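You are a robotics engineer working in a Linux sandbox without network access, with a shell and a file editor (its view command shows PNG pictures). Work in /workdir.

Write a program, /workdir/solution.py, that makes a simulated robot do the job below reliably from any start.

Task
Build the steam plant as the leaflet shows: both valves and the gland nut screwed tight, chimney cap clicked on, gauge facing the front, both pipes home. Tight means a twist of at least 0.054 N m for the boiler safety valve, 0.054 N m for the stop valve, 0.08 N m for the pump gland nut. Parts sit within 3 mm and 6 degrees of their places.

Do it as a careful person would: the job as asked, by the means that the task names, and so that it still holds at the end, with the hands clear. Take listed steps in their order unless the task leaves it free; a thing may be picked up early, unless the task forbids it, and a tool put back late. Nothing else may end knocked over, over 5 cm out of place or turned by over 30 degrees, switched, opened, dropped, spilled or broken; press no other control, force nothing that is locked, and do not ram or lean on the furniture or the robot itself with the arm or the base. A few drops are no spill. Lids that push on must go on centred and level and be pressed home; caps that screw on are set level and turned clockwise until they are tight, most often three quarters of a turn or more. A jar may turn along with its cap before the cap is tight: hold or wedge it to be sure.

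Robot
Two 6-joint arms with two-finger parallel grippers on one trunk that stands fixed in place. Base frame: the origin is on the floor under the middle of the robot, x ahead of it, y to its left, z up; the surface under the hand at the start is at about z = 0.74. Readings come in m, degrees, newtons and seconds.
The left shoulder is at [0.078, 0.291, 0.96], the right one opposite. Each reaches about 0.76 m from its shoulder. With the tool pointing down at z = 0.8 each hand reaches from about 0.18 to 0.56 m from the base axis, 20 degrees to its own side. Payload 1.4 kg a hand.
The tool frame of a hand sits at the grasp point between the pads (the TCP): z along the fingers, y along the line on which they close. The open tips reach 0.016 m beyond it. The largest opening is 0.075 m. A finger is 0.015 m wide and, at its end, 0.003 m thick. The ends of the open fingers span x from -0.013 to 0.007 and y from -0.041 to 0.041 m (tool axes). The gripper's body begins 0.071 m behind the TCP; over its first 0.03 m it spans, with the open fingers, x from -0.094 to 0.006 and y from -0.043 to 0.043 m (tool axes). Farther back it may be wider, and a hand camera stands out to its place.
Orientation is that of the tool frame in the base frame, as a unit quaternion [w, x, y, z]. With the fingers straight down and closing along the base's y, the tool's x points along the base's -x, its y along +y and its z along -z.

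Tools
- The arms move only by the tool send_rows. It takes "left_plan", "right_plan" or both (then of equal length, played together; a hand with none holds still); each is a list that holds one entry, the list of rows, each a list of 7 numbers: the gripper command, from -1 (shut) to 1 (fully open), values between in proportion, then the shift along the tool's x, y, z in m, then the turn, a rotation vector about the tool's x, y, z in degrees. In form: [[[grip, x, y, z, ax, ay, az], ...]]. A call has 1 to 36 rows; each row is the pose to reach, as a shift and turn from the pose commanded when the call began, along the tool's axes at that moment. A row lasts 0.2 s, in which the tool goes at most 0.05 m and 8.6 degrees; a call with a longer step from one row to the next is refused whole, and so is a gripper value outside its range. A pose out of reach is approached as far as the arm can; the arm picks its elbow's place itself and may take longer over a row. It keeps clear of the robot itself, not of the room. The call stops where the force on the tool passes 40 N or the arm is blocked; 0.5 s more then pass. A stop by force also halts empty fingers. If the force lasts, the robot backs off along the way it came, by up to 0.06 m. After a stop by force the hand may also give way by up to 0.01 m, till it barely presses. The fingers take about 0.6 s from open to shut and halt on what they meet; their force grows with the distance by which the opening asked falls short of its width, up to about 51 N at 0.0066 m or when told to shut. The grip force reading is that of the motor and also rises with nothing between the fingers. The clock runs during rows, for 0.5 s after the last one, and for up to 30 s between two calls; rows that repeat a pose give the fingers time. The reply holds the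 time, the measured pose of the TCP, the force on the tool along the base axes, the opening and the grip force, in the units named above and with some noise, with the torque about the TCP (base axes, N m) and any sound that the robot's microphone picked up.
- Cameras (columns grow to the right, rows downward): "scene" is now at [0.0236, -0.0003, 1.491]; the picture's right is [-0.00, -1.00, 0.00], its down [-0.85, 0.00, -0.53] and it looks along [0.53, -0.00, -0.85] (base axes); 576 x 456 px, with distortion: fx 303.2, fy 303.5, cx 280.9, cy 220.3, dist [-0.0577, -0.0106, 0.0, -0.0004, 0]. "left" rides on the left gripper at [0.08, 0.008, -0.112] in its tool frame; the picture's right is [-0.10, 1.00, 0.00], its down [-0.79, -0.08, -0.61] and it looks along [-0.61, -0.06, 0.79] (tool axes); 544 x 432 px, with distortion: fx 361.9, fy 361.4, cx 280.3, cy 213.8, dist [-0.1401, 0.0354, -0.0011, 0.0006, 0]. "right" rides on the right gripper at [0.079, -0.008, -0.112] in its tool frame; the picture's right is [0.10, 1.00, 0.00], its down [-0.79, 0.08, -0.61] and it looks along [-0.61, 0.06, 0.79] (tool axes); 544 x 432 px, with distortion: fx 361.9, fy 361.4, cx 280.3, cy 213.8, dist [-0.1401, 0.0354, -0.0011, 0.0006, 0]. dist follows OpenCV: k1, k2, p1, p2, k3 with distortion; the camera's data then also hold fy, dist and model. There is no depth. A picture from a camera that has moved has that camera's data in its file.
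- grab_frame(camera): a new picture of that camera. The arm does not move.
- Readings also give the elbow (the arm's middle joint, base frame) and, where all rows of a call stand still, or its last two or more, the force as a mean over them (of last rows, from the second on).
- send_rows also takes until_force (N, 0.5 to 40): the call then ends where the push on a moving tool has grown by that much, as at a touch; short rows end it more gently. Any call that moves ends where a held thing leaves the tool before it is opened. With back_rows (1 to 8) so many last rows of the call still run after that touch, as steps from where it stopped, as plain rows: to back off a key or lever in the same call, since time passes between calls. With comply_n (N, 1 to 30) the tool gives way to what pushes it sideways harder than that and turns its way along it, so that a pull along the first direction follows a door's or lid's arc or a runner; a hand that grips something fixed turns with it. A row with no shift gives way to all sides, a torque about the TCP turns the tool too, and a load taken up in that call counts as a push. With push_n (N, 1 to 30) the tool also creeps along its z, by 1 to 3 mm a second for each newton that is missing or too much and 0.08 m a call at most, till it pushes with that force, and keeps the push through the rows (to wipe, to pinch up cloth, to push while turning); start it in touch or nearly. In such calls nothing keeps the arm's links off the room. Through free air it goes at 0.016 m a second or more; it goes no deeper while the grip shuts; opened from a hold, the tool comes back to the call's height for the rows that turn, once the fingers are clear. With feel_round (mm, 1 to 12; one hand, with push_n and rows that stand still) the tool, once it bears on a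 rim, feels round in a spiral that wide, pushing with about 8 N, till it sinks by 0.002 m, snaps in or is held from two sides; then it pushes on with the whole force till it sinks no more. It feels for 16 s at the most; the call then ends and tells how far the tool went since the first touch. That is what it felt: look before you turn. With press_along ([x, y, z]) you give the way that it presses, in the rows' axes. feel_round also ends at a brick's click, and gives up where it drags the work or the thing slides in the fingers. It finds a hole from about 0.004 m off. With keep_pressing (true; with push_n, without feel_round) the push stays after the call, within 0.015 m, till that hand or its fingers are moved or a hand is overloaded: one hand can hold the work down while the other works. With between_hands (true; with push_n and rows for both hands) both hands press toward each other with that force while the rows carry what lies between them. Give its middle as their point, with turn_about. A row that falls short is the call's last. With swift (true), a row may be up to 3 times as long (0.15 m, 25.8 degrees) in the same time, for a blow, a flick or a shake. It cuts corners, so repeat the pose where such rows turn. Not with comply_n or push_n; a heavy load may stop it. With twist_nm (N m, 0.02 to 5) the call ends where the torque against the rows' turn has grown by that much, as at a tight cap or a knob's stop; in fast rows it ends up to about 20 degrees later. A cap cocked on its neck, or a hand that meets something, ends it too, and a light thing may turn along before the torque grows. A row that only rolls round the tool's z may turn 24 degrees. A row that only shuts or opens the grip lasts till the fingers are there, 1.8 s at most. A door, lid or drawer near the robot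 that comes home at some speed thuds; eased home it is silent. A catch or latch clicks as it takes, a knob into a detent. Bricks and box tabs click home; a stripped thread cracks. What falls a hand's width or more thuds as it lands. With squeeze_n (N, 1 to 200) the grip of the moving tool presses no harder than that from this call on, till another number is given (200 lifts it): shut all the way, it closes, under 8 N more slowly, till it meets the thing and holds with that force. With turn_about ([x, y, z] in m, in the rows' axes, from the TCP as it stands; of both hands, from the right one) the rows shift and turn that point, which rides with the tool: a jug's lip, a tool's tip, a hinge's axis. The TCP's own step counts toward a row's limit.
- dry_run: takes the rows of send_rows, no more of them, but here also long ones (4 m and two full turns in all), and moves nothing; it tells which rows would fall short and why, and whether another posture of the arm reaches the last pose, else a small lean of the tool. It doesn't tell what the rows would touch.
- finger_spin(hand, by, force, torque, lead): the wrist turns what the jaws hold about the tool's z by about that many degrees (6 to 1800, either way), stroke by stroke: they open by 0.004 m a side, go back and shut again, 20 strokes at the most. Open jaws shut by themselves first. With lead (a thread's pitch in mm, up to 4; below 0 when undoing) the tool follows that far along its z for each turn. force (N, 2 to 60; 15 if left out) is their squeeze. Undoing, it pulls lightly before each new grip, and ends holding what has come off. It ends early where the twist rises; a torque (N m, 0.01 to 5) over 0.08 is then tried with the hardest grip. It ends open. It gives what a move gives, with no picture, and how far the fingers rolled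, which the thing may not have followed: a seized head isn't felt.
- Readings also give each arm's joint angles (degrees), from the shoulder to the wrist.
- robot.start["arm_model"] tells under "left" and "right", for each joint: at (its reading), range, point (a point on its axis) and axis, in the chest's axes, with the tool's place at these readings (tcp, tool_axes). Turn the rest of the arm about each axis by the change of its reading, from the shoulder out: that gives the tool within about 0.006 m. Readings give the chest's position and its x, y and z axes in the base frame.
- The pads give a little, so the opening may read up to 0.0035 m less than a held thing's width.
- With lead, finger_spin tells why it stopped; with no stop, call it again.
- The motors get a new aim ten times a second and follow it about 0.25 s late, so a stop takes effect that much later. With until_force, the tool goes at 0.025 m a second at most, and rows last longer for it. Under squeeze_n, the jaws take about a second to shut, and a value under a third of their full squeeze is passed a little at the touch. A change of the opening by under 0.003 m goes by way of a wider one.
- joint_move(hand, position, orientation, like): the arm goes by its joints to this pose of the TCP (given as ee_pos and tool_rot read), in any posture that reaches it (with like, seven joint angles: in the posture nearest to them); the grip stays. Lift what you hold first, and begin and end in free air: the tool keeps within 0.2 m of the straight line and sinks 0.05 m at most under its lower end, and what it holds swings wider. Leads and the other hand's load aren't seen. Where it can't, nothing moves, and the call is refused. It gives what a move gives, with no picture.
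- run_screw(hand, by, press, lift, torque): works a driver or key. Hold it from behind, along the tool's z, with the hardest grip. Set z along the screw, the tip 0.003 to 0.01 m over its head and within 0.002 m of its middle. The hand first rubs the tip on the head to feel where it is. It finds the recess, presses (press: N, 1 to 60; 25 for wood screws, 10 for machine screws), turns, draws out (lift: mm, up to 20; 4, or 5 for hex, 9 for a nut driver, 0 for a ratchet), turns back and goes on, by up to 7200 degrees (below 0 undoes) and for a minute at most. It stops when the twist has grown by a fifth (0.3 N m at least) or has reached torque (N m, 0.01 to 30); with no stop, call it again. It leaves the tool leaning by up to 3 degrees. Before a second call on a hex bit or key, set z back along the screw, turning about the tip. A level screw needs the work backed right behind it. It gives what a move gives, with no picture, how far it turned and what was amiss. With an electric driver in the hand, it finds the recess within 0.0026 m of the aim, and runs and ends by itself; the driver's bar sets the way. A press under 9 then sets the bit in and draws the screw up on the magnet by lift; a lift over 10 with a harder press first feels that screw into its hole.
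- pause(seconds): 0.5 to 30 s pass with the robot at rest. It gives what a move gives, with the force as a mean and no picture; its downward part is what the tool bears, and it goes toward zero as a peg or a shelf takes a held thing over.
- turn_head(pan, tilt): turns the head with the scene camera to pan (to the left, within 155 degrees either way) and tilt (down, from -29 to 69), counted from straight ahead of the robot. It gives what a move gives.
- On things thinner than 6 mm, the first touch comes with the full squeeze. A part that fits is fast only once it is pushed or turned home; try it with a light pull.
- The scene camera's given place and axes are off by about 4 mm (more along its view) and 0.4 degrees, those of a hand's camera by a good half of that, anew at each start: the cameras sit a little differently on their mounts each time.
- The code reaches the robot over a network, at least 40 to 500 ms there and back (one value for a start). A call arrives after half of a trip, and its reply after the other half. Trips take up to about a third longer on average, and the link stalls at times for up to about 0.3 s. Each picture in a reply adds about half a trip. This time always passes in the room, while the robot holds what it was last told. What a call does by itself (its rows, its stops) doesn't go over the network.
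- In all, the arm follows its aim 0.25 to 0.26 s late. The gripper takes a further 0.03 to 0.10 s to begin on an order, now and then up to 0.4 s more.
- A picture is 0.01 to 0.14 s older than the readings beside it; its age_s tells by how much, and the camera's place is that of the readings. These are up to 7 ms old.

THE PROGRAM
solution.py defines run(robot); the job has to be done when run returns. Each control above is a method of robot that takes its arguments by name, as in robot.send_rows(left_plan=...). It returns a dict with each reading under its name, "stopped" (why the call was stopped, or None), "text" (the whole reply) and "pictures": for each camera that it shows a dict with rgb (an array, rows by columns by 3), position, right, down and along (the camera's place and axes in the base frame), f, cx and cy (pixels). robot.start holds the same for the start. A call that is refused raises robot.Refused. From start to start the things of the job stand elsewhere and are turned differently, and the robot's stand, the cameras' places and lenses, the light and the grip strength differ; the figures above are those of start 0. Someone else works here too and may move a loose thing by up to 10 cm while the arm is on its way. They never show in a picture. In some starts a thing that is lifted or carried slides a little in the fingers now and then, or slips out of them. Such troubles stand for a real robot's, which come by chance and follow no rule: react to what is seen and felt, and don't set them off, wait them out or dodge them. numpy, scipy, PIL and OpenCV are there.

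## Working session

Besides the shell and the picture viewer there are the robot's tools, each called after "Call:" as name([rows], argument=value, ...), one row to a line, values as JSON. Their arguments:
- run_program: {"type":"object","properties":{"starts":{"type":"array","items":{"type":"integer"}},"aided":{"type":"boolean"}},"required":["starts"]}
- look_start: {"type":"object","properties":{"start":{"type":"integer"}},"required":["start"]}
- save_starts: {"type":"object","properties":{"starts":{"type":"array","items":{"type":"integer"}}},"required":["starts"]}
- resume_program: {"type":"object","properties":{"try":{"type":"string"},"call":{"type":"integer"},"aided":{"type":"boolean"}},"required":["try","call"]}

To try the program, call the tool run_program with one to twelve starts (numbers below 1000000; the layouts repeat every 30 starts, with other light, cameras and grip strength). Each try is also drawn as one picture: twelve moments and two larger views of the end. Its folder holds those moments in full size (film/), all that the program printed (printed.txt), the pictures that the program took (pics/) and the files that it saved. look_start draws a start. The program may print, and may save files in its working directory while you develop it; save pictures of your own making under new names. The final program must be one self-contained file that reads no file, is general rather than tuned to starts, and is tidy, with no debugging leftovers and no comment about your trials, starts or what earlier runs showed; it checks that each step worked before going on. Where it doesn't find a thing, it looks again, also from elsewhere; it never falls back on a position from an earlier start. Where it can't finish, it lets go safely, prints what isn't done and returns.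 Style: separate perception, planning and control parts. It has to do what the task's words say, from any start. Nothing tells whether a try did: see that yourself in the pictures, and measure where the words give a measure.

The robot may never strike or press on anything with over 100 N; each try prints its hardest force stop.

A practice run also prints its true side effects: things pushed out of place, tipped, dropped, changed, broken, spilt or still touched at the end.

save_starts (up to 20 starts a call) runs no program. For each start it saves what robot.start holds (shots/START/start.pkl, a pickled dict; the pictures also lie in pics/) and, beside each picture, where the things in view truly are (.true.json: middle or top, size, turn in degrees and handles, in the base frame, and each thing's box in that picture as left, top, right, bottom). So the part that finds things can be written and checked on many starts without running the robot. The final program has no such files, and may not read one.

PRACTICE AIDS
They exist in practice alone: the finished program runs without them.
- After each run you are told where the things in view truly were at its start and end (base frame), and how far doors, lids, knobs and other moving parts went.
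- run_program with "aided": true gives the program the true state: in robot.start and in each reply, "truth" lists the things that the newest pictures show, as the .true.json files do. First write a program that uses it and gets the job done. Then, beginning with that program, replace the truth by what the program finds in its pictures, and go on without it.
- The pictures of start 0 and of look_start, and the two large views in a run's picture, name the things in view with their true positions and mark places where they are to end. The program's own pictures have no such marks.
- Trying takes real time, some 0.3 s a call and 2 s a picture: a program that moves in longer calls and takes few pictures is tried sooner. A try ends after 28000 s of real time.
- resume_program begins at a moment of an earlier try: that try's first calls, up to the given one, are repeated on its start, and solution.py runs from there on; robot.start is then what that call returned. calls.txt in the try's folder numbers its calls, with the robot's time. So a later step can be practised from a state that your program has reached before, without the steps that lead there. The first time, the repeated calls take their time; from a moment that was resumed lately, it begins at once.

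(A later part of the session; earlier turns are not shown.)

View /tmp/v2.jpg

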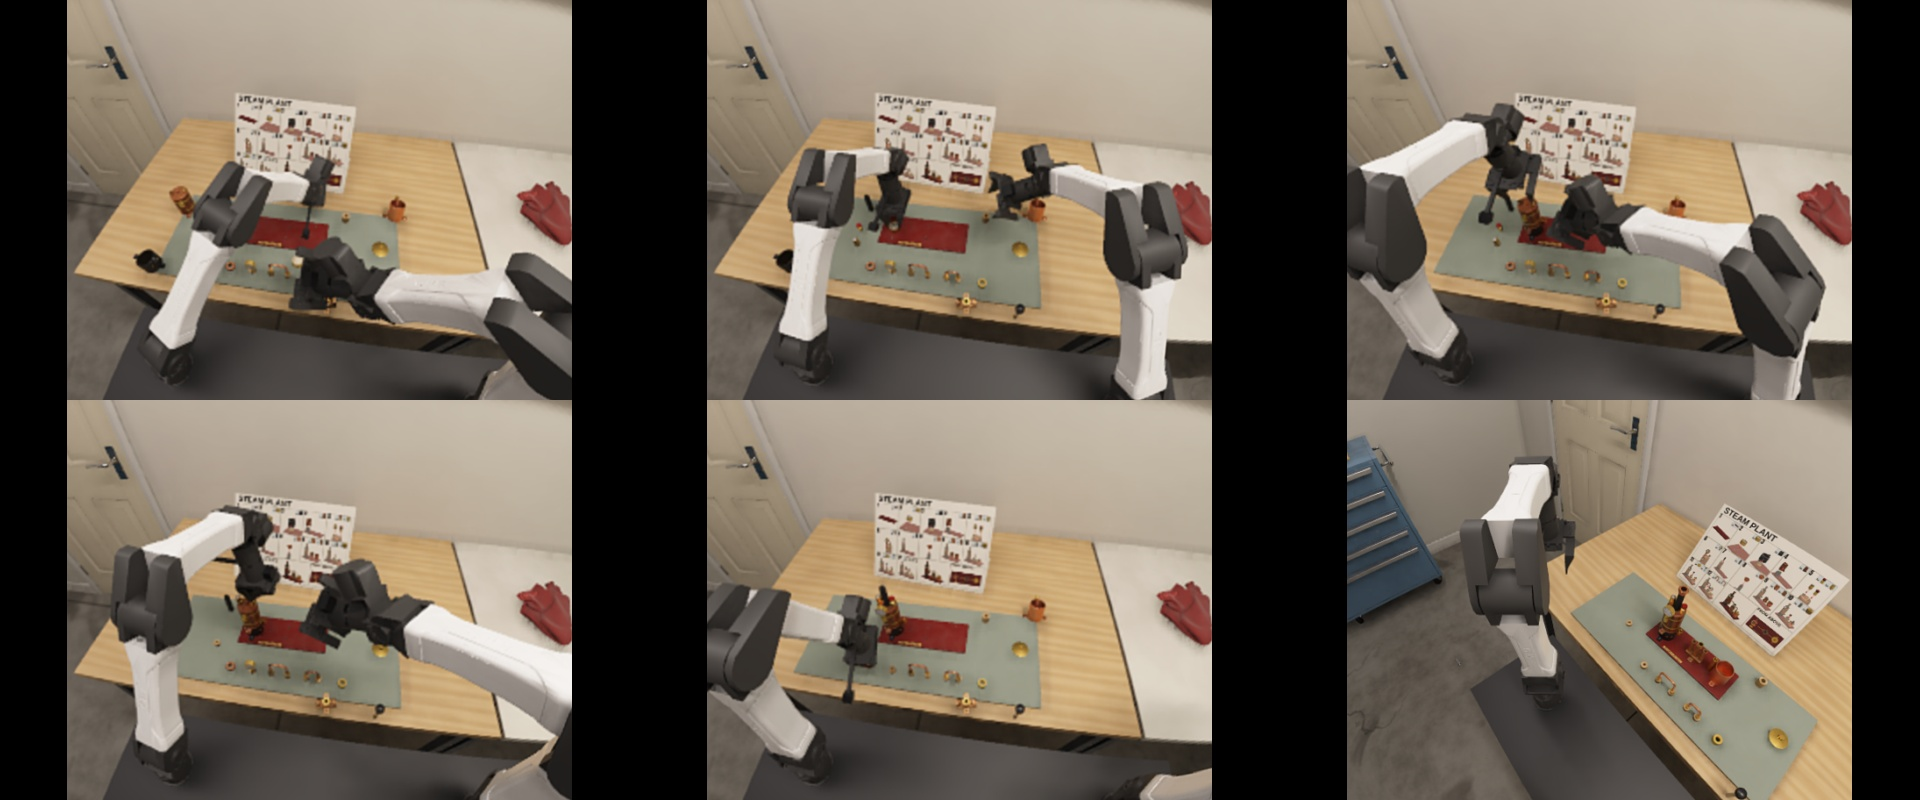

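View /tmp/v.jpg

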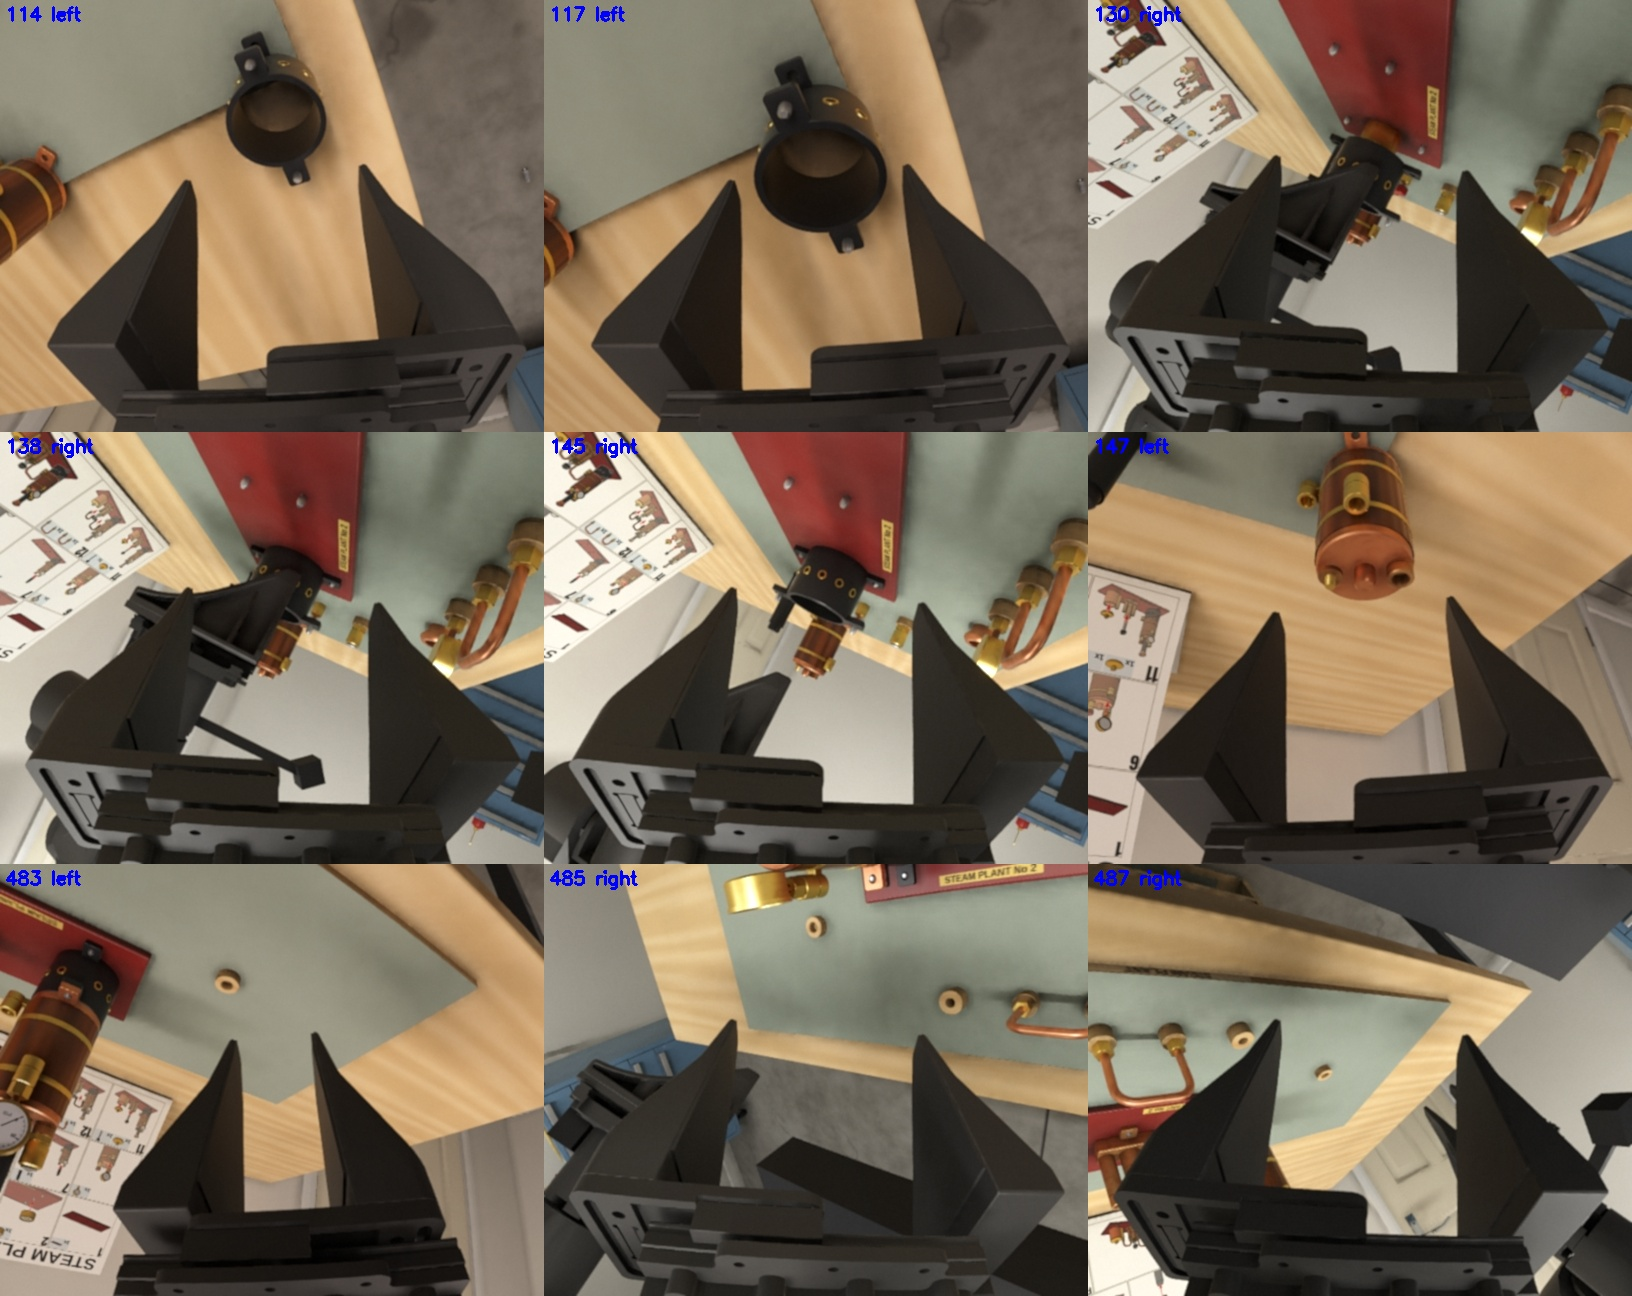

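```bash
cd /workdir && cat src/16_kinds.py; grep -n -A12 "def strainer" src/12_parts.py
```

```text
# =============================================================================
# The plant: its parts, where they sit and where they may be gripped
# =============================================================================

ROUND = 0


@dataclass
class Grip:
    """A section that the jaws may close on, across its axis (mm, degrees).

    Its middle lies at front along the tool's x and at depth along its z. A spin of 0 closes
    along the part's y, one of 90 along its x; without spins, any will do."""
    at: tuple
    width: float
    depth: float
    spins: tuple = None
    axis: tuple = (0, 0, 1)
    cost: float = 0.0
    front: float = -2.0


@dataclass
class Kind:
    """A part: it sits on its base at seat, and is engaged over the last entry mm of its way down.

    It is pressed home with so many newtons, or screwed down by thread mm to a twist in N m. In a
    well that many mm deep the jaws let go shy mm above the seat, and open by only play mm."""
    name: str
    shape: Shape
    symmetry: int
    base: str
    seat: tuple
    entry: float
    grips: list
    stands: bool = True
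    press: float = 5.0
    clicks: bool = False
    thread: float = 0.0
    twist: float = 0.0
    well: float = 0.0
    shy: float = 0.0
    play: float = 6.0

    @property
    def seat_pose(self):
        return pose(at=np.array(self.seat) * MM)

    @property
    def rim(self):
        """The height over the seat from which the part is free to move aside."""
        return max(self.entry, self.well) * MM

    @property
    def is_fastener(self):
        return self.clicks or self.thread > 0

    @property
    def twins(self):
        """The turns about its own axis that leave the part looking the same."""
        count = self.symmetry or 1
        return [turn(UP, 2 * np.pi * i / count) for i in range(count)]


ACROSS_X, ACROSS_Y = (90, 270), (0, 180)


def pipe_grips(half_span, top):
    """On the bar; and for a lying pipe across both legs or both unions, or on one of them."""
    grips = [Grip((0, 0, top - 2.9), 5.8, depth, axis=(1, 0, 0), cost=cost) for depth, cost in ((6, 0), (14, 3))]
    for height, width, front in (top - 20, 5.8, -2), (top - 16, 5.8, 2), (13, 11, -2), (13, 11, 2):
        grips.append(Grip((0, 0, height), 2 * half_span + width, 6, ACROSS_X, cost=0.5, front=front))
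        grips += [Grip((x, 0, height), width, 10, ACROSS_X, cost=3.0, front=front) for x in (half_span, -half_span)]
    return grips


KINDS = {kind.name: kind for kind in [
    Kind("burner", burner_shape(), ROUND, "bedplate", (-95.2, 0, 8), 7,
         [Grip((0, 0, 12.5), 33.8, 10), Grip((0, 0, 4.5), 33.8, 10, cost=2.0)]),
    Kind("firebox", firebox_shape(), 2, "bedplate", (-95.2, 0, 8), 7,
         [Grip((0, 0, 30), 56.4, 3)]),
    Kind("boiler", boiler_shape(), 1, "firebox", (0, 0, 45.1), 6.9,
         [Grip((0, 0, 68), 56.2, 2), Grip((0, 0, 46), 56.2, 2)]),
    Kind("safety valve", safety_valve_shape(), ROUND, "boiler", (-19.4, 0, 90.8), 5.6,
         [Grip((0, 0, 23), 15.6, 9), Grip((0, 0, 15), 15.6, 10, cost=3.0, front=1)],
         stands=False, thread=3, twist=0.054),
    Kind("stop valve", stop_valve_shape(), ROUND, "boiler", (19.6, 0, 89.9), 7.2,
         [Grip((0, 0, 25.5), 15.6, 9), Grip((0, 0, 25.5), 15.6, 12, cost=2.0, front=2),
          Grip((0, 0, 6), 13.2, 10, cost=3.0)], thread=3, twist=0.054),
    Kind("gauge", gauge_shape(), 1, "boiler", (0, -36.8, 67.4), 9.7,
         [Grip((0, 0, 39.4), 31, 7, ACROSS_X), Grip((0, 0, 42), 13.5, 7, ACROSS_Y),
          Grip((0, 0, 39.4), 31, 10, axis=(0, 1, 0), cost=1.5), Grip((0, 0, 15), 11.6, 10, cost=2.5)],
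         stands=False),
    Kind("chimney", chimney_shape(), ROUND, "boiler", (0, 0, 87.6), 12.2,
         [Grip((0, 0, 56), 18.2, 6), Grip((0, 0, 25), 18.2, 10, cost=3.0)]),
    Kind("cap", cap_shape(), ROUND, "chimney", (0, 0, 66.9), 7.6,
         [Grip((0, 0, 12), 27.8, 10), Grip((0, 0, 3), 21, 12, cost=3.0)], press=12, clicks=True),
    Kind("tank", tank_shape(), 1, "bedplate", (98.3, 0, 8), 7,
         [Grip((0, 0, 42), 49.6, 3), Grip((-7.4, 0, 42), 64.4, 3, ACROSS_X, cost=0.5)]),
    Kind("pump", pump_shape(), 2, "bedplate", (11.1, 0, 8), 7,
         [Grip((0, 0, 48), 53.4, 3, ACROSS_X), Grip((0, 0, 54), 18.8, 5, ACROSS_Y),
          Grip((20, 0, 52), 13.4, 10, cost=2.5), Grip((-20, 0, 52), 13.4, 10, cost=2.5)]),
    Kind("strainer", strainer_shape(), ROUND, "tank", (0, 0, 4), 12,
         [Grip((0, 0, 37), 18, 11), Grip((0, 0, 37), 18, 12, cost=1.0, front=2), Grip((0, 0, 26), 18, 6)],
         well=54, shy=8, play=1.8),
    Kind("gland nut", nut_shape(), ROUND, "pump", (0, 0, 65.8), 6.6,
         [Grip((0, 0, 12), 23.4, 10)], thread=3, twist=0.08),
    Kind("lid", lid_shape(), ROUND, "tank", (0, 0, 51.3), 6.9,
         [Grip((0, 0, 25), 13.8, 11), Grip((0, 0, 7.9), 50.4, 10, cost=3.0)]),
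    Kind("ram", ram_shape(), ROUND, "pump", (0, 0, 30), 51.6,
         [Grip((0, 0, 76), 22.2, 8), Grip((0, 0, 56), 9.6, 10, cost=1.0)], stands=False),
    Kind("wide pipe", wide_pipe_shape(), 2, "bedplate", (-33.1, 0, 61), 8.7,
         pipe_grips(24.1, 59.7), stands=False),
    Kind("narrow pipe", narrow_pipe_shape(), 2, "bedplate", (48.25, 0, 60.5), 9,
         pipe_grips(17, 47.6), stands=False),
]}
ENCLOSED = ("burner", "strainer")
PINNED_BY = {"firebox": "boiler", "boiler": "wide pipe", "pump": "wide pipe", "tank": "narrow pipe", "gland nut": "ram"}


def resting_poses(kind):
    """The ways the part may rest on a level floor at the origin, upright first."""
    shape = kind.shape
    centre = shape.skin.mean(0)
    hull = ConvexHull(shape.hull - centre)
    normals, heights = hull.equations[:, :3], -hull.equations[:, 3]
    around = np.arange(8) * np.pi / 4
    nudges = unit(np.c_[0.15 * np.cos(around), 0.15 * np.sin(around), np.ones(8)])
    downs = [-UP]
    for down in normals[np.argsort(heights)]:
        if kind.symmetry == ROUND:
            down = np.array([np.hypot(*down[:2]), 0, down[2]])
        if max(carry(twin, down) @ other for other in downs for twin in kind.twins) < 0.93:
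            lifts = (hull.points @ basis(down) @ np.vstack([UP, nudges]).T).max(0)
            if lifts[1:].min() > lifts[0] - 0.06 * MM:
                downs.append(down)
    poses = []
    for down in downs:
        rot = align(down, -UP)
        poses.append(pose(rot, np.r_[-(rot @ shape.middle)[:2], -(shape.hull @ rot[2]).min()]))
    return poses


def turned_poses(kind, rest, step):
    """A resting pose at all headings that differ."""
    order = 1 if abs(rest[2, 2]) < 0.99 else kind.symmetry
    headings = np.arange(0, 2 * np.pi / order - 1e-6, step) if order else [0]
    return [turn(UP, angle) @ rest for angle in headings]
157:def strainer_shape(radius=9, foot=6.1, head=33.9, shoulder=39.8, knob=3, neck=42.5, top=44.5):
158-    shape = Shape(contrast=0.55).turned(STEEL, [(5, 6), (5, 0), (radius, 0), (radius, foot)], crease=0.6)
159-    shape.turned(MESH, [(radius, foot), (radius, head)], crease=0)
160-    return shape.turned(STEEL, [(radius, head), (radius, shoulder), (knob, neck), (knob, top),
161-                                (0, top)], crease=0.6).done()
162-
163-
164-def nut_shape(radius=11.7, bore=6.4, top=15.8):
165-    return Shape().tube(BRASS, radius, bore, 0, top).done()
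166-
167-
168-def lid_shape(plug=21.5, seat=7.3, radius=25.2, rim=8.5, knob=6.9, neck=15.6, top=26.6):
169-    return Shape().turned(BRASS, [(0, 0), (plug, 0), (plug, seat), (radius, seat), (radius, rim),
```

```bash
cd /workdir && cat src/26_scene.py
```

```text
# =============================================================================
# Perception: the scene
# =============================================================================

TABLE_HEIGHT = 0.74
BOARD_TOP = TABLE_HEIGHT + 9 * MM
LIFT = 15 * MM
BOILER_TOP, BOILER_TOP_RADIUS = 87.3 * MM, 27 * MM
BOARD, BEDPLATE, LEAFLET = board_shape(), bedplate_shape(), leaflet_shape()
HOLDER, CUP = holder_shape(), cup_shape()
BEDPLATE_ON_BOARD = shift(0.3 * MM, 35.5 * MM, 9 * MM)
LEAFLET_BY_BOARD = shift(y=0.23)
HOLDERS_ON_BOARD = {"gauge": [(-64.6, -99.6)], "wide pipe": [(-8.7, -99.8), (39.4, -99.8)],
                    "narrow pipe": [(93.4, -99.8), (127.5, -99.8)], "safety valve": [(-200, -30.5)],
                    "ram": [(190.5, 115.3)]}


def find_bedplate(view):
    """The pose of the red patch that is most like the bedplate in size."""
    red, green, blue = np.moveaxis(np.float32(view.image), 2, 0)
    mask = np.uint8((red > 1.9 * green) & (red > 1.6 * blue) & (red > 30))
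    mask = cv2.morphologyEx(mask, cv2.MORPH_OPEN, np.ones((3, 3)))
    size, level = (BEDPLATE.high - BEDPLATE.low)[:2], BOARD_TOP + 7 * MM
    best, least = None, 0.08
    for contour in cv2.findContours(mask, cv2.RETR_EXTERNAL, cv2.CHAIN_APPROX_NONE)[0]:
        corners = np.float32(view.on_level(contour[:, 0], level)[:, :2])
        centre, sides, angle = cv2.minAreaRect(corners)
        miss = abs(np.sort(sides)[::-1] - size).sum()
        if miss < least:
            yaw = (angle * DEG + (np.pi / 2 if sides[0] < sides[1] else 0)) % np.pi - np.pi
            best, least = pose(rotation(UP * yaw), (*centre, BOARD_TOP)), miss
    return best


class Scene:
    """The board with what is fixed to it, the leaflet, and the parts as last seen."""

    def __init__(self, bedplate_pose):
        self.board = Body("board", BOARD, bedplate_pose @ inverse(BEDPLATE_ON_BOARD))
        self.bedplate = Body("bedplate", BEDPLATE, BEDPLATE_ON_BOARD, self.board)
        self.leaflet = Body("leaflet", LEAFLET, LEAFLET_BY_BOARD, self.board)
        self.holders = [Body("holder", CUP if name == "ram" else HOLDER,
                             shift(x * MM, y * MM, 9 * MM), self.board)
                        for name, places in HOLDERS_ON_BOARD.items() for x, y in places]
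        self.table = None
        self.parts, self.seated, self.fastened = {}, [], set()

    @classmethod
    def from_overview(cls, view):
        place = find_bedplate(view)
        if place is None:
            return None
        scene = cls(place)
        scene.board.loosen(information([0.02, 0.02, 1e-5], [1e-5, 1e-5, 5 * DEG]))
        pairs = [(view, scene.board), (view, scene.bedplate)]
        outlines, _ = fit(pairs, [view, scene.board])
        if outlines[pairs[1]].support() < 0.4:
            return None
        scene.find_leaflet(view)
        scene.find_table(view)
        return scene

    def find_leaflet(self, view):
        """Slides the leaflet's outline over the picture, at a few headings, and fits the best."""
        trials = []
        for yaw in np.arange(-12, 13, 3) * DEG:
            self.leaflet.local = LEAFLET_BY_BOARD @ turn(UP, yaw)
            outline = Outline(view, self.leaflet)
            score = outline.slide(50, 2)
            foot = self.leaflet.world[:3, 3]
            step = view.on_level(view.project(foot) + best_shift(score), TABLE_HEIGHT)[0] - foot
            trials.append((score.max(), inverse(self.board.world) @ shift(*step) @ self.leaflet.world))
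        self.leaflet.local = max(trials, key=lambda trial: trial[0])[1]
        self.leaflet.loosen(information([0.02, 0.02, 1e-5], [1e-5, 1e-5, 3 * DEG]))
        fit([(view, self.leaflet)], [self.leaflet], spreads=(3, 2, 1))
        view.forget()

    def find_table(self, view):
        """The outline of the wooden top around the board."""
        wood = likelihood(tones(view.image) - self.mat_tone(view), *TONES[TABLE]) > 30
        wood = cv2.morphologyEx(np.uint8(wood), cv2.MORPH_OPEN, np.ones((5, 5)))
        places = [carry(self.board.world, BOARD.hull * 1.2)]
        for contour in cv2.findContours(wood, cv2.RETR_EXTERNAL, cv2.CHAIN_APPROX_SIMPLE)[0]:
            rim = view.on_level(contour[:, 0], TABLE_HEIGHT)
            if self.inset(rim, self.board).max() > -0.05:
                places.append(rim)
        self.table = ConvexHull(np.vstack(places)[:, :2]).equations

    def off_table(self, places):
        """How far beyond the table's rim the places lie."""
        return (places[..., :2] @ self.table[:, :2].T + self.table[:, 2]).max(-1)

    def table_pixels(self, view):
        """The mask of pixels that have the table behind them."""
        pixels = np.stack(np.meshgrid(*(np.arange(4, size, 8) for size in view.size)), -1)
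        mask = self.off_table(view.on_level(pixels.reshape(-1, 2), TABLE_HEIGHT)) < 0
        return cv2.resize(np.uint8(mask.reshape(pixels.shape[:2])), tuple(view.size))

    def mat_tone(self, view):
        """The board's colour in a picture, by which the other colours are judged."""
        spots = carry(self.board.world, BOARD.skin[BOARD.skin_normal[:, 2] > 0.9])
        spots = spots[view.sees(spots, [self.bedplate])]
        if len(spots) < 15:
            return tones(USUAL_MAT)
        return tones(np.median(view.sample(view.project(spots)[None])[0], 0))

    def ground(self, places, ramp=1e-4):
        """The height of the table, the board or the bedplate under places."""
        height = np.full(places.shape[:-1], TABLE_HEIGHT)
        for body, thickness in (self.board, 9 * MM), (self.bedplate, 8 * MM):
            height += thickness * np.clip(0.5 + self.inset(places, body) / ramp, 0, 1)
        return height

    def in_holder(self, name):
        """The pose of a part that stands in the holder made for it."""
        middle = np.mean(HOLDERS_ON_BOARD[name], 0) * MM
        return self.board.world @ shift(*middle, 12 * MM)

    def base_of(self, kind):
        return self.bedplate if kind.base == "bedplate" else self.parts[kind.base]

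    def seat_of(self, kind):
        return self.base_of(kind).world @ kind.seat_pose

    def seat_like(self, kind, place):
        """Of the poses that put a part on its seat, the one nearest to a place."""
        seat = self.seat_of(kind)
        if kind.symmetry == ROUND:
            return spun_like(seat, place)
        return max((seat @ twin for twin in kind.twins), key=lambda twin: twin[:3, 0] @ place[:3, 0])

    def near_seat(self, body):
        kind = KINDS[body.name]
        if kind.base in KINDS and not self.is_seated(KINDS[kind.base]):
            return False
        offset = (body.world - self.seat_of(kind))[:3, 3]
        return np.hypot(*offset[:2]) < 10 * MM and offset[2] > -5 * MM

    def is_captive(self, body):
        """Whether a part may have caught on its thread or catch, and must not be lifted."""
        kind = KINDS[body.name]
        return (kind.is_fastener and body.parent is None and self.near_seat(body) and body.world[2, 2] > 0.99
                and (body.world - self.seat_of(kind))[2, 3] < (kind.entry - 1.5) * MM)

    def is_fast(self, kind):
        return not kind.is_fastener or kind.name in self.fastened

    def is_seated(self, kind):
        return self.parts.get(kind.name) in self.seated

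    def is_pinned(self, kind):
        """Whether a later part holds this one down."""
        return self.parts.get(PINNED_BY.get(kind.name)) in self.seated

    def note(self, body):
        """Notes where a part has been found; the parts that sit on it go along."""
        self.parts[body.name] = body
        for rider in self.seated:
            if rider.parent.name == body.name:
                rider.parent = body

    def attach(self, kind):
        """Notes that a part is on its seat."""
        body = self.parts[kind.name]
        body.parent, body.local = self.base_of(kind), kind.seat_pose
        self.seated.append(body)

    def detach(self, body):
        """Notes that a part stands where it is by itself."""
        body.local, body.parent = body.world, None
        if body in self.seated:
            self.seated.remove(body)

    def foreseen(self, kind):
        """The scene as it will be when a part's turn comes."""
        scene = copy.copy(self)
        scene.parts, scene.seated = {name: copy.copy(body) for name, body in self.parts.items()}, []
        for earlier in itertools.takewhile(lambda other: other is not kind, KINDS.values()):
            scene.parts[earlier.name] = Body(earlier.name, earlier.shape, np.eye(4))
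            scene.attach(earlier)
        return scene

    def holder_of(self, shape, place):
        """The holder that a part stands in, if any."""
        points = carry(place, shape.hull)
        foot = points[points[:, 2].argmin()]
        return next((holder for holder in self.holders
                     if place[2, 2] > 0.8 and np.linalg.norm((foot - holder.middle)[:2]) < 7 * MM), None)

    def ledges(self):
        """The middles and radii of the flat tops that a part may fall onto."""
        ledges = [(carry(holder.world, UP * holder.shape.high[2]), holder.shape.high[0] - MM)
                  for holder in self.holders]
        if self.is_seated(KINDS["boiler"]):
            ledges.append((carry(self.parts["boiler"].world, UP * BOILER_TOP), BOILER_TOP_RADIUS))
        return ledges

    def rises(self, shape, place):
        """By how much a part must rise to rest in its holder, or else on the ground and on each ledge under it."""
        points = carry(place, shape.skin if place[2, 2] < 0.999 else shape.hull)
        if self.holder_of(shape, place):
            return np.array([BOARD_TOP + 3 * MM - points[:, 2].min()])
        rises = [(self.ground(points) - points[:, 2]).max()]
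        for middle, radius in self.ledges():
            if np.linalg.norm((carry(place, shape.middle) - middle)[:2]) < shape.radius + radius:
                skin = carry(place, shape.skin) - middle
                over = skin[np.hypot(*skin[:, :2].T) < radius, 2]
                rises += [max(-over.min(), rises[0])] if len(over) else []
        return np.array(rises)

    def is_perched(self, shape, place):
        return abs(self.rises(shape, place)).argmin() > 0

    def lift_for(self, body):
        """How far a part must rise to come free of where it rests."""
        if self.near_seat(body):
            return LIFT + KINDS[body.name].rim
        holder = self.holder_of(body.shape, body.world)
        return LIFT + (holder.shape.high[2] if holder else 0)

    def set_down(self, shape, place):
        """A pose raised or lowered to the nearest height at which the part rests."""
        return shift(z=min(self.rises(shape, place), key=abs)) @ place

    def imbalance(self, shape, place):
        """How far a part's centre lies beside what it rests on, or would if it leant a little."""
        if self.holder_of(shape, place) or self.is_perched(shape, place):
            return 0.0
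        points = carry(place, shape.skin)
        heights, places = points[:, 2] - self.ground(points), np.float32(points[:, :2] / MM)
        lowest = heights.argmin()
        resting = (heights - heights[lowest]) / MM < 1.5 + 0.08 * np.linalg.norm(places - places[lowest], axis=1)
        return max(-cv2.pointPolygonTest(cv2.convexHull(places[resting]), places.mean(0).tolist(), True), 0) * MM

    @staticmethod
    def inset(places, body):
        """How far inside a plate's rim the places lie."""
        local = (places[..., :2] - body.world[:2, 3]) @ body.world[:2, :2]
        return (body.shape.high[:2] - abs(local)).min(-1)

    @property
    def fixtures(self):
        return [self.board, self.bedplate] + self.holders

    def bodies(self, without=()):
        return [body for body in self.fixtures + list(self.parts.values()) if body not in without]

    def landmarks(self, view):
        return [(view, body) for body in self.fixtures + self.seated
                if self.board in body.chain() and view.may_show(body)]

    def register(self, view, loose=None):
        """Finds the camera's true pose from the landmarks, or a loose part. Returns whether they bear it out."""
        pairs, others = self.landmarks(view) + [(view, loose)] * bool(loose), self.bodies()
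        before = np.linalg.inv(view.info)
        doubt = view.focal[0] * np.sqrt(np.diag(before)[[3, 4]].max() + np.diag(before)[:2].max() / 0.1)
        if doubt > 3:
            self.aim_roughly(view, pairs, int(min(4 * doubt, MAP_MARGIN)))
        spreads = (6, 4, 2, 1, 0.7) if doubt > 3 else (2.5, 1, 0.7)
        outlines, (after,) = fit(pairs, [view], others, spreads)
        counts = np.array([len(outline) for outline in outlines.values()])
        correction = twist_between(view.prior, view.local)
        view.is_placed = bool(counts.sum() > 60 and correction @ view.info @ correction < 45
                              and np.average([o.support() for o in outlines.values()], weights=counts) > 0.4)
        if view.is_placed and not loose:
            view.learn(before, correction, after)
        if view.is_placed:
            view.loosen(np.linalg.inv(after))
        else:
            view.local = view.prior.copy()
        return view.is_placed

    def aim_roughly(self, view, pairs, reach):
        """Turns the camera by the shift of the picture that best lays the edges onto it."""
        outlines = [Outline(*pair, self.bodies(), spacing=3) for pair in pairs]
        scores = [outline.slide(reach, 3) for outline in outlines if len(outline)]
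        if scores:
            right, down = best_shift(sum(scores)) / view.focal
            view.local = view.local @ pose(rotation([down, -right, 0]))
        view.forget()
```

Call:
save_starts(starts=[189,208])

```text
shots/189: start.pkl, pics/000_scene.true.json, pics/000_right.true.json, pics/000_left.true.json
shots/208: start.pkl, pics/000_scene.true.json, pics/000_right.true.json, pics/000_left.true.json
```

```bash
cd /workdir && cat src/28_search.py; cat runs/032_start208/pics/088_left.json | head -c 900; cat dev/viz.py
```

```text
# =============================================================================
# Perception: finding the parts
# =============================================================================

VOXEL, LAYER, LAYERS = 4 * MM, 5 * MM, 18
LEAST_QUALITY, SURE_QUALITY, COLOUR_CREDIT = 0.55, 0.75, 0.15


def shown_share(view, body, others):
    points = carry(body.world, body.shape.skin[::len(body.shape.skin) // 16])
    return view.sees(points, others).mean() if view.may_show(body) else 0.0


def best_views(views, body, others, count):
    """Views that show the body large and from different sides."""
    sights = np.array([view.world[:3, 3] - body.middle for view in views])
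    worth = np.array([shown_share(view, body, others) * view.focal[0] for view in views])
    worth, chosen = worth / np.linalg.norm(sights, axis=1), []
    while len(chosen) < count and worth.max() > 0:
        chosen.append(views[worth.argmax()])
        worth *= np.minimum(angle_between(sights, sights[worth.argmax()]) / (40 * DEG), 1) ** 0.5
        worth[views.index(chosen[-1])] = 0
    return chosen


def neighbours(body, bodies, reach=0.12):
    return [other for other in bodies if other.name != body.name
            and np.linalg.norm(other.middle - body.middle) < reach + other.shape.radius < 0.3]


def edge_support(outlines):
    outlines = list(outlines)
    return sum(o.support() * len(o) for o in outlines) / (sum(map(len, outlines)) + 10)


def overlap(body, others):
    """The share of a body that lies within other parts."""
    points = carry(body.world, body.shape.skin[::len(body.shape.skin) // 40])
    inside = np.zeros(len(points), bool)
    for other in others:
        if other.name in KINDS and np.linalg.norm(other.middle - body.middle) < other.shape.radius + body.shape.radius:
            planes = other.shape.planes
            inside |= (carry(inverse(other.world), points) @ planes[:, :3].T + planes[:, 3]).max(1) < -MM
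    return inside.mean()


def loosen_on_floor(scene, body, lean, distance=6 * MM, angle=15 * DEG):
    """Rests a body on the ground and frees it to slide, turn and roll; over a step or in a holder it may lean."""
    level = (np.ptp(scene.ground(carry(body.world, body.shape.hull))) < MM
             and not scene.is_perched(body.shape, body.local))
    is_held = scene.holder_of(body.shape, body.local)
    upright = level and body.local[2, 2] > np.cos((2.5 if is_held else 8) * DEG)
    if upright:
        body.local = pose(align(body.local[:3, 2], UP) @ body.local[:3, :3], body.local[:3, 3])
    body.local = scene.set_down(body.shape, body.local)
    axis, lean = body.local[:3, 2], 0.7 * DEG if upright else 6 * DEG if is_held else 2 * DEG if level else lean
    info = information([distance, distance, MM if level else 2 * MM], 1.0)
    info[3:, 3:] = np.linalg.inv(angle ** 2 * (np.outer(UP, UP) + np.outer(axis, axis)) + lean ** 2 * np.eye(3))
    body.loosen_about(body.local[:3, 3] if is_held else body.middle, info)


def leanings(place):
    """A part's pose in its holder: upright, and leaning to each side."""
    return [place] + [place @ turn(axis, angle * DEG) for axis in (X_AXIS, Y_AXIS) for angle in (13, -13)]


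def end_for_end(kind, place):
    """Poses of a lying part with its ends swapped."""
    centre = kind.shape.skin.mean(0)
    if kind.symmetry == ROUND:
        return [turn(UP, np.pi, carry(place, centre)) @ place @ shift(z=step * MM) for step in (0, 4, -4)]
    return [place @ turn(axis, np.pi, centre) @ shift(z=step * MM)
            for axis in (X_AXIS, Y_AXIS)[:2 // kind.symmetry] for step in (0, 4, -4)]


def right_way_round(best, swapped):
    """The better of a lying part's fits; if the ends differ only by small things, the one that explains more edges."""
    rival = by_quality(swapped)[0]
    if KINDS[best.name].symmetry != ROUND and abs(rival.quality - best.quality) < 0.07:
        return rival if rival.explained > best.explained else best
    return rival if rival.quality > best.quality + 0.01 else best


class Judge:
    """Fits resting parts to registered views and rates the outcome by edges and colours."""

    def __init__(self, scene, views):
        self.scene, self.views = scene, views
        self.evidence = {view: colour_evidence(view, scene) for view in views}

    def colour_match(self, body, views, others):
        """The mean evidence over what the views show of a body."""
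        shape, world = body.shape, body.world
        sample = slice(None, None, len(shape.skin) // 200 + 1)
        normals = shape.skin_normal[sample] @ world[:3, :3].T
        points = carry(world, shape.skin[sample]) + 0.4 * MM * normals
        total, weights = 0.0, 1e-9
        for view in views:
            sight = view.world[:3, 3] - points
            weight = dot(normals, unit(sight)) / np.linalg.norm(sight, axis=1)
            index = np.flatnonzero(weight > 0)
            index = index[view.sees(points[index], others + [body])]
            u, v = np.int32(view.project(points[index]).T + 0.5)
            total += self.evidence[view][v, u, shape.material[sample][index]] @ weight[index]
            weights += weight[index].sum()
        return total / weights / ODDS_SCALE

    def rate(self, body, outlines, others):
        """Notes how well a body looks, less what speaks against its resting so."""
        scene, shape, place = self.scene, body.shape, body.local
        colours = self.colour_match(body, [outline.view for outline in outlines], others)
        doubt = (0.02 * max(abs(scene.rises(shape, place)).min() / MM - 2, 0)
                 + 0.02 * np.clip(scene.imbalance(shape, place) / MM - 3, 0, 10)
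                 + 0.6 * max(overlap(body, others) - 0.25, 0) - 0.04 * np.clip(2 * place[2, 2], -1, 1)
                 + 0.03 * bool(place[2, 2] < 0.999 and scene.holder_of(shape, place)))
        body.quality = edge_support(outlines) + COLOUR_CREDIT * colours - doubt
        body.explained = sum((outline.support() - 0.4) * outline.weight @ outline.weight for outline in outlines)

    def try_pose(self, kind, place, views, others, stages, lean=15 * DEG):
        """Fits a part from a first pose; the body's quality tells how good it looks."""
        body = Body(kind.name, kind.shape, place)
        for spreads in stages:
            loosen_on_floor(self.scene, body, lean)
            outlines, _ = fit([(view, body) for view in views], [body], others, spreads, rounds=3)
        self.rate(body, outlines.values(), others)
        return body

    def follow(self, body):
        """The part at or near the pose that it was last seen in, rated by the first view."""
        kind, others = KINDS[body.name], neighbours(body, self.scene.bodies())

        def fits(places):
            return by_quality(self.try_pose(kind, place, self.views, others, [(5, 2.5), (1.5, 1, 0.7)], 3 * DEG)
                              for place in places)

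        def better(best, places, by):
            rivals = fits(places)
            return rivals[0] if rivals and rivals[0].quality > best.quality + by else best

        best = fits([body.local])[0]
        if kind.name in HOLDERS_ON_BOARD and self.scene.holder_of(kind.shape, best.local):
            best = better(best, leanings(spun_like(self.scene.in_holder(kind.name), best.local)), 0.01)
        best = better(best, self.stepped(kind, best.local, self.views[0]), 0.03)
        if best.quality < 0.8:
            steps = 9 * MM * np.exp(2j * np.pi * np.arange(6) / 6)
            best = better(best, [shift(step.real, step.imag) @ body.local for step in steps]
                          + [turn(UP, yaw * DEG, body.middle) @ body.local for yaw in (20, -20, 40, -40)], 0.06)
        if abs(best.local[2, 2]) < 0.8:
            best = right_way_round(best, fits(end_for_end(kind, best.local) + end_for_end(kind, body.local)))
        if kind.symmetry != ROUND and (best.quality < 0.8 or abs(best.local[2, 2]) < 0.8):
            best = better(best, [best.local @ turn(UP, spin * DEG) for spin in (13, -13, 26, -26)], 0.02)
        self.rate(best, [Outline(self.views[0], best, others)], others)
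        return best

    def stepped(self, kind, place, view):
        """Poses that look alike in a view, but rest on top of a holder instead of beside it, or the reverse."""
        middle = carry(place, kind.shape.middle)
        sight, sign = view.world[:3, 3] - middle, -1 if self.scene.is_perched(kind.shape, place) else 1
        heights = {holder.shape.high[2] for holder in self.scene.holders if place[2, 2] < 0.8
                   and np.linalg.norm((holder.middle - middle)[:2]) < kind.shape.radius + 10 * MM}
        return [shift(*(sign * share * height * sight / sight[2])) @ place for height in heights for share in (0.6, 1)]

    def variants(self, kind, place):
        """Poses that are easily mistaken for this one: spun, end for end, or leaning off the board."""
        middle = carry(place, kind.shape.middle)
        spins = np.arange(0, 360 / kind.symmetry, 30) * DEG if kind.symmetry else [0]
        ends = [place] if place[2, 2] > 0.8 else [
            place, turn(UP if place[2, 2] > -0.8 else X_AXIS, np.pi, middle) @ place]
        places = [end @ turn(UP, spin) for end in ends for spin in spins]
        inset = [self.scene.inset(middle + step * MM, self.scene.board) for step in np.eye(3)]
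        if abs(inset[2]) < kind.shape.radius and ends[-1][2, 2] > 0.8:
            axis = ends[-1][:3, 2]
            level = turn(unit(cross(axis, UP)), angle_between(axis, UP), middle) @ ends[-1]
            steepest = np.arctan2(18 * MM, np.ptp(kind.shape.hull[:, 1]))
            hinge = cross(unit(np.subtract(inset, inset[2])), UP)
            places += [turn(hinge, share * steepest, middle) @ level for share in (0, 0.5, 0.9)]
        return places

    def best_of(self, kind, places):
        """The best-looking body from first poses at one site, or None if the site is hidden."""
        probe = Body(kind.name, kind.shape, places[0])
        others = neighbours(probe, self.scene.bodies())
        views = best_views(self.views, probe, others, 4)
        if not views or max(shown_share(view, probe, others) for view in views) < 0.4:
            return None
        rough = lambda starts: by_quality(
            self.try_pose(kind, place, views[:2], others, [(5, 2.5)]) for place in starts)
        firsts = rough(places)
        seconds = by_quality(firsts[1:] + rough(self.variants(kind, firsts[0].local)
                                                + self.stepped(kind, firsts[0].local, views[0])))
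        fine = lambda starts: by_quality(
            self.try_pose(kind, place, views, others, [(3, 1.5), (1, 0.7)]) for place in starts)
        best = fine(body.local for body in seconds[:3])[0]
        if abs(best.local[2, 2]) < 0.8 and best.quality > LEAST_QUALITY:
            best = right_way_round(best, fine(end_for_end(kind, best.local)))
        return best


def attitudes(kind):
    return [place for rest in resting_poses(kind) for place in turned_poses(kind, rest, 20 * DEG)]


def by_quality(bodies):
    return sorted((body for body in bodies if body), key=lambda body: -body.quality)


class Finder(Judge):
    """Searches a patch of the table for parts."""

    def __init__(self, scene, views, low, high):
        super().__init__(scene, views)
        self.grid = np.stack(np.meshgrid(*map(np.arange, low, high, [VOXEL] * 2), indexing="ij"), -1)
        self.floor = scene.ground(self.grid, ramp=30 * MM)
        self.volume = self.gather_volume()
        behind = carry(inverse(scene.leaflet.world), np.dstack([self.grid, self.floor]))
        self.taken = (behind[..., 1] > -5 * MM) & (abs(behind[..., 0]) < LEAFLET.high[0])
        self.taken |= scene.off_table(self.grid) > 10 * MM

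    def gather_volume(self):
        """The views' mean evidence, by material, layer above the floor and place."""
        known = self.scene.holders + list(self.scene.parts.values())
        masks = {view: open_pixels(view, known) * self.scene.table_pixels(view) for view in self.views}
        volume = np.zeros((len(PART_MATERIALS), LAYERS) + self.floor.shape, np.float32)
        for layer in range(LAYERS):
            points = np.dstack([self.grid, self.floor + (layer + 0.5) * LAYER]).reshape(-1, 3)
            total, weights = np.full((len(points), len(volume)), -0.5, np.float32), np.full(len(points), 0.5)
            for view in self.views:
                local = carry(inverse(view.world), points)
                index = np.flatnonzero(abs(local[:, :2]).max(1) < local[:, 2])
                pixels = view.pixels(local[index])
                inside = view.contains(pixels)
                index, (u, v) = index[inside], np.int32(pixels[inside].T + 0.5)
                weight = masks[view][v, u] * np.minimum(0.3 / local[index, 2], 1)
                total[index] += self.evidence[view][v, u] * np.float32(weight[:, None] / ODDS_SCALE)
                weights[index] += weight
            volume[:, layer] = (total.T / weights).reshape((-1,) + self.floor.shape)
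        return volume

    def exclude(self, body):
        """Keeps other parts out of the room that a body takes up."""
        points = carry(body.world, body.shape.skin)
        mask = np.zeros(self.floor.shape, np.uint8)
        cells = np.int32((points[:, :2] - self.grid[0, 0]) / VOXEL + 0.5)
        cv2.fillConvexPoly(mask, cv2.convexHull(cells[:, ::-1].copy()), 1)
        self.volume[:, :, mask > 0] = np.minimum(self.volume[:, :, mask > 0], -1)

    def colour_scores(self, shape, place):
        """The evidence for a part in this attitude at every place of the grid; all its materials count."""
        shown = np.flatnonzero(shape.skin_normal @ place[2, :3] > -0.5)
        sample = np.random.default_rng(0).choice(shown, 90)
        points, materials = carry(place, shape.skin[sample]), shape.material[sample]
        weights = np.bincount(materials)[materials] ** -0.7
        layers = np.int32(points[:, 2] / LAYER).clip(0, LAYERS - 1)
        cells, pad = np.int32(np.round(points[:, :2] / VOXEL)), 20
        rows, columns = self.floor.shape
        score = np.zeros((rows + 2 * pad, columns + 2 * pad), np.float32)
        for material, layer, (i, j), weight in zip(materials, layers, pad - cells, weights / weights.sum()):
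            score[i:i + rows, j:j + columns] += (self.volume[material, layer] + 2) * np.float32(weight)
        return score[pad:-pad, pad:-pad] - 2

    def sites(self, kind):
        """Likely poses of a part, grouped by place, the best first."""
        found = []
        for place in attitudes(kind):
            score = self.colour_scores(kind.shape, place) - 9 * self.taken + 0.15 * place[2, 2]
            for _ in range(8):
                i, j = np.unravel_index(score.argmax(), score.shape)
                found.append((score[i, j], shift(*self.grid[i, j], self.floor[i, j]) @ place))
                score[max(i - 6, 0):i + 7, max(j - 6, 0):j + 7] = -9
        sites = []
        for score, place in sorted(found, key=lambda entry: -entry[0]):
            middle = carry(place, kind.shape.middle)
            site = next((site for site in sites if np.linalg.norm(site[0] - middle) < 25 * MM), None)
            if site is None and score > -1.2:
                sites.append((middle, [place]))
            elif site is not None and len(site[1]) < 8:
                site[1].append(place)
        return [places for _, places in sites[:16]]

    def on_ledge(self, kind, top):
        """Likely poses of a part that has fallen onto a ledge, by its edges alone."""
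        steps = np.array([(x, y, 0) for x, y in itertools.product(range(-26, 27), repeat=2) if np.hypot(x, y) < 27])
        probe = Body(kind.name, kind.shape, shift(*top))
        views, found = best_views(self.views, probe, neighbours(probe, self.scene.bodies()), 4), []
        for place in attitudes(kind) if views else []:
            body, scores = Body(kind.name, kind.shape, shift(*top) @ place), 0
            for view in views:
                moves = view.project(body.middle + steps * MM) - view.project(body.middle)
                reach, outline = int(min(abs(moves).max() + 1, MAP_MARGIN)), Outline(view, body)
                u, v = np.int32(moves + reach + 0.5).clip(0, 2 * reach).T
                scores += outline.slide(reach, 1.5)[v, u] / (len(outline) + 50)
            for _ in range(2):
                best = scores.argmax()
                found.append((scores[best], shift(*steps[best] * MM) @ body.local))
                scores[np.linalg.norm(steps - steps[best], axis=1) < 10] = -9
        for view in views:
            view.forget()
        return [place for _, place in sorted(found, key=lambda entry: -entry[0])[:10]]

    def find(self, kind):
        """The best-looking pose of a part, or None if nothing looks like it."""
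        sites = self.sites(kind)
        if kind.name in HOLDERS_ON_BOARD:
            sites.insert(1, leanings(self.scene.in_holder(kind.name)))
        found = []
        for count, places in enumerate(sites, 1):
            found = by_quality(found + [self.best_of(kind, places)])
            if found and found[0].quality > max(1.05 - 0.07 * count, SURE_QUALITY):
                return found[0]
        for top, radius in self.scene.ledges():
            is_own = kind.name in HOLDERS_ON_BOARD and abs(self.scene.in_holder(kind.name)[:3, 3] - top).max() < 0.03
            places = (is_own or radius == BOILER_TOP_RADIUS) and self.on_ledge(kind, top)
            found = by_quality(found + [places and self.best_of(kind, places)])
        return found[0] if found and found[0].quality > LEAST_QUALITY else None
{"position": [0.3106, 0.3934, 0.9519], "right": [-0.7986, 0.5987, -0.062], "down": [0.6018, 0.7961, -0.0639], "along": [0.011, -0.0882, -0.996], "f": 361.9, "cx": 280.3, "cy": 213.8, "fy": 361.4, "dist": [-0.1401, 0.0354, -0.0011, 0.0006, 0], "model": "radial", "age_s": 0.047}import os; os.environ.setdefault('OPENBLAS_NUM_THREADS','1')
from S import *
import S
from crops import load,sheet
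np.set_printoptions(precision=2,suppress=True,linewidth=200)
NAMES={'gas burner':'burner','firebox':'firebox','upright boiler':'boiler','tall chimney':'chimney','small boiler gauge':'gauge','feed pump':'pump','pump ram':'ram','copper feed tank':'tank','water strainer':'strainer','feed tank lid':'lid','wide copper pipe':'wide_pipe','narrow copper pipe':'narrow_pipe','boiler safety valve':'safety_valve','stop valve':'stop_valve','copper chimney cap':'cap','pump gland nut':'nut'}
def cam_pose(p):
    u,_,vt=np.linalg.svd(np.array([p['right'],p['down'],p['along']]).T); return pose(u@vt,p['position'])
def draw(view,outlines,centre=None,half=None,size=400,color=(0,255,0),flip=True,rgb=None,label=''):
    if centre is None: uv=view.size/2; s=size/view.size[0]; shape=(size,int(size*view.size[1]/view.size[0]))
    else:
        uv=view.project(centre); z=carry(inverse(view.world),centre)[2]; s=size/2/(half*view.focal[0]/z); shape=(size,size)
    if flip: s=-s
    M=np.array([[s,0,shape[0]/2-s*uv[0]],[0,s,shape[1]/2-s*uv[1]]])
    src=np.uint8(view.image.clip(0,255)) if rgb is None else rgb
    im=cv2.warpAffine(np.ascontiguousarray(src[...,::-1]),M,shape,flags=cv2.INTER_CUBIC)
    for o in outlines:
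        if not len(o): continue
        o.place()
        for p,r in zip(o.pixels@M[:,:2].T+M[:,2],o.rim):
            cv2.circle(im,(int(p[0]*16),int(p[1]*16)),8,color if r else (255,255,0),-1,cv2.LINE_AA,4)
    cv2.putText(im,label,(3,14),0,0.45,(255,0,0),1)
    return im
def truth_pose(t,shape):
    R=rotation(UP*t['yaw']*DEG); return pose(R,np.array(t['centre'])-R@shape.middle)
def wrap(angle): return (angle + np.pi) % (2 * np.pi) - np.pi
```

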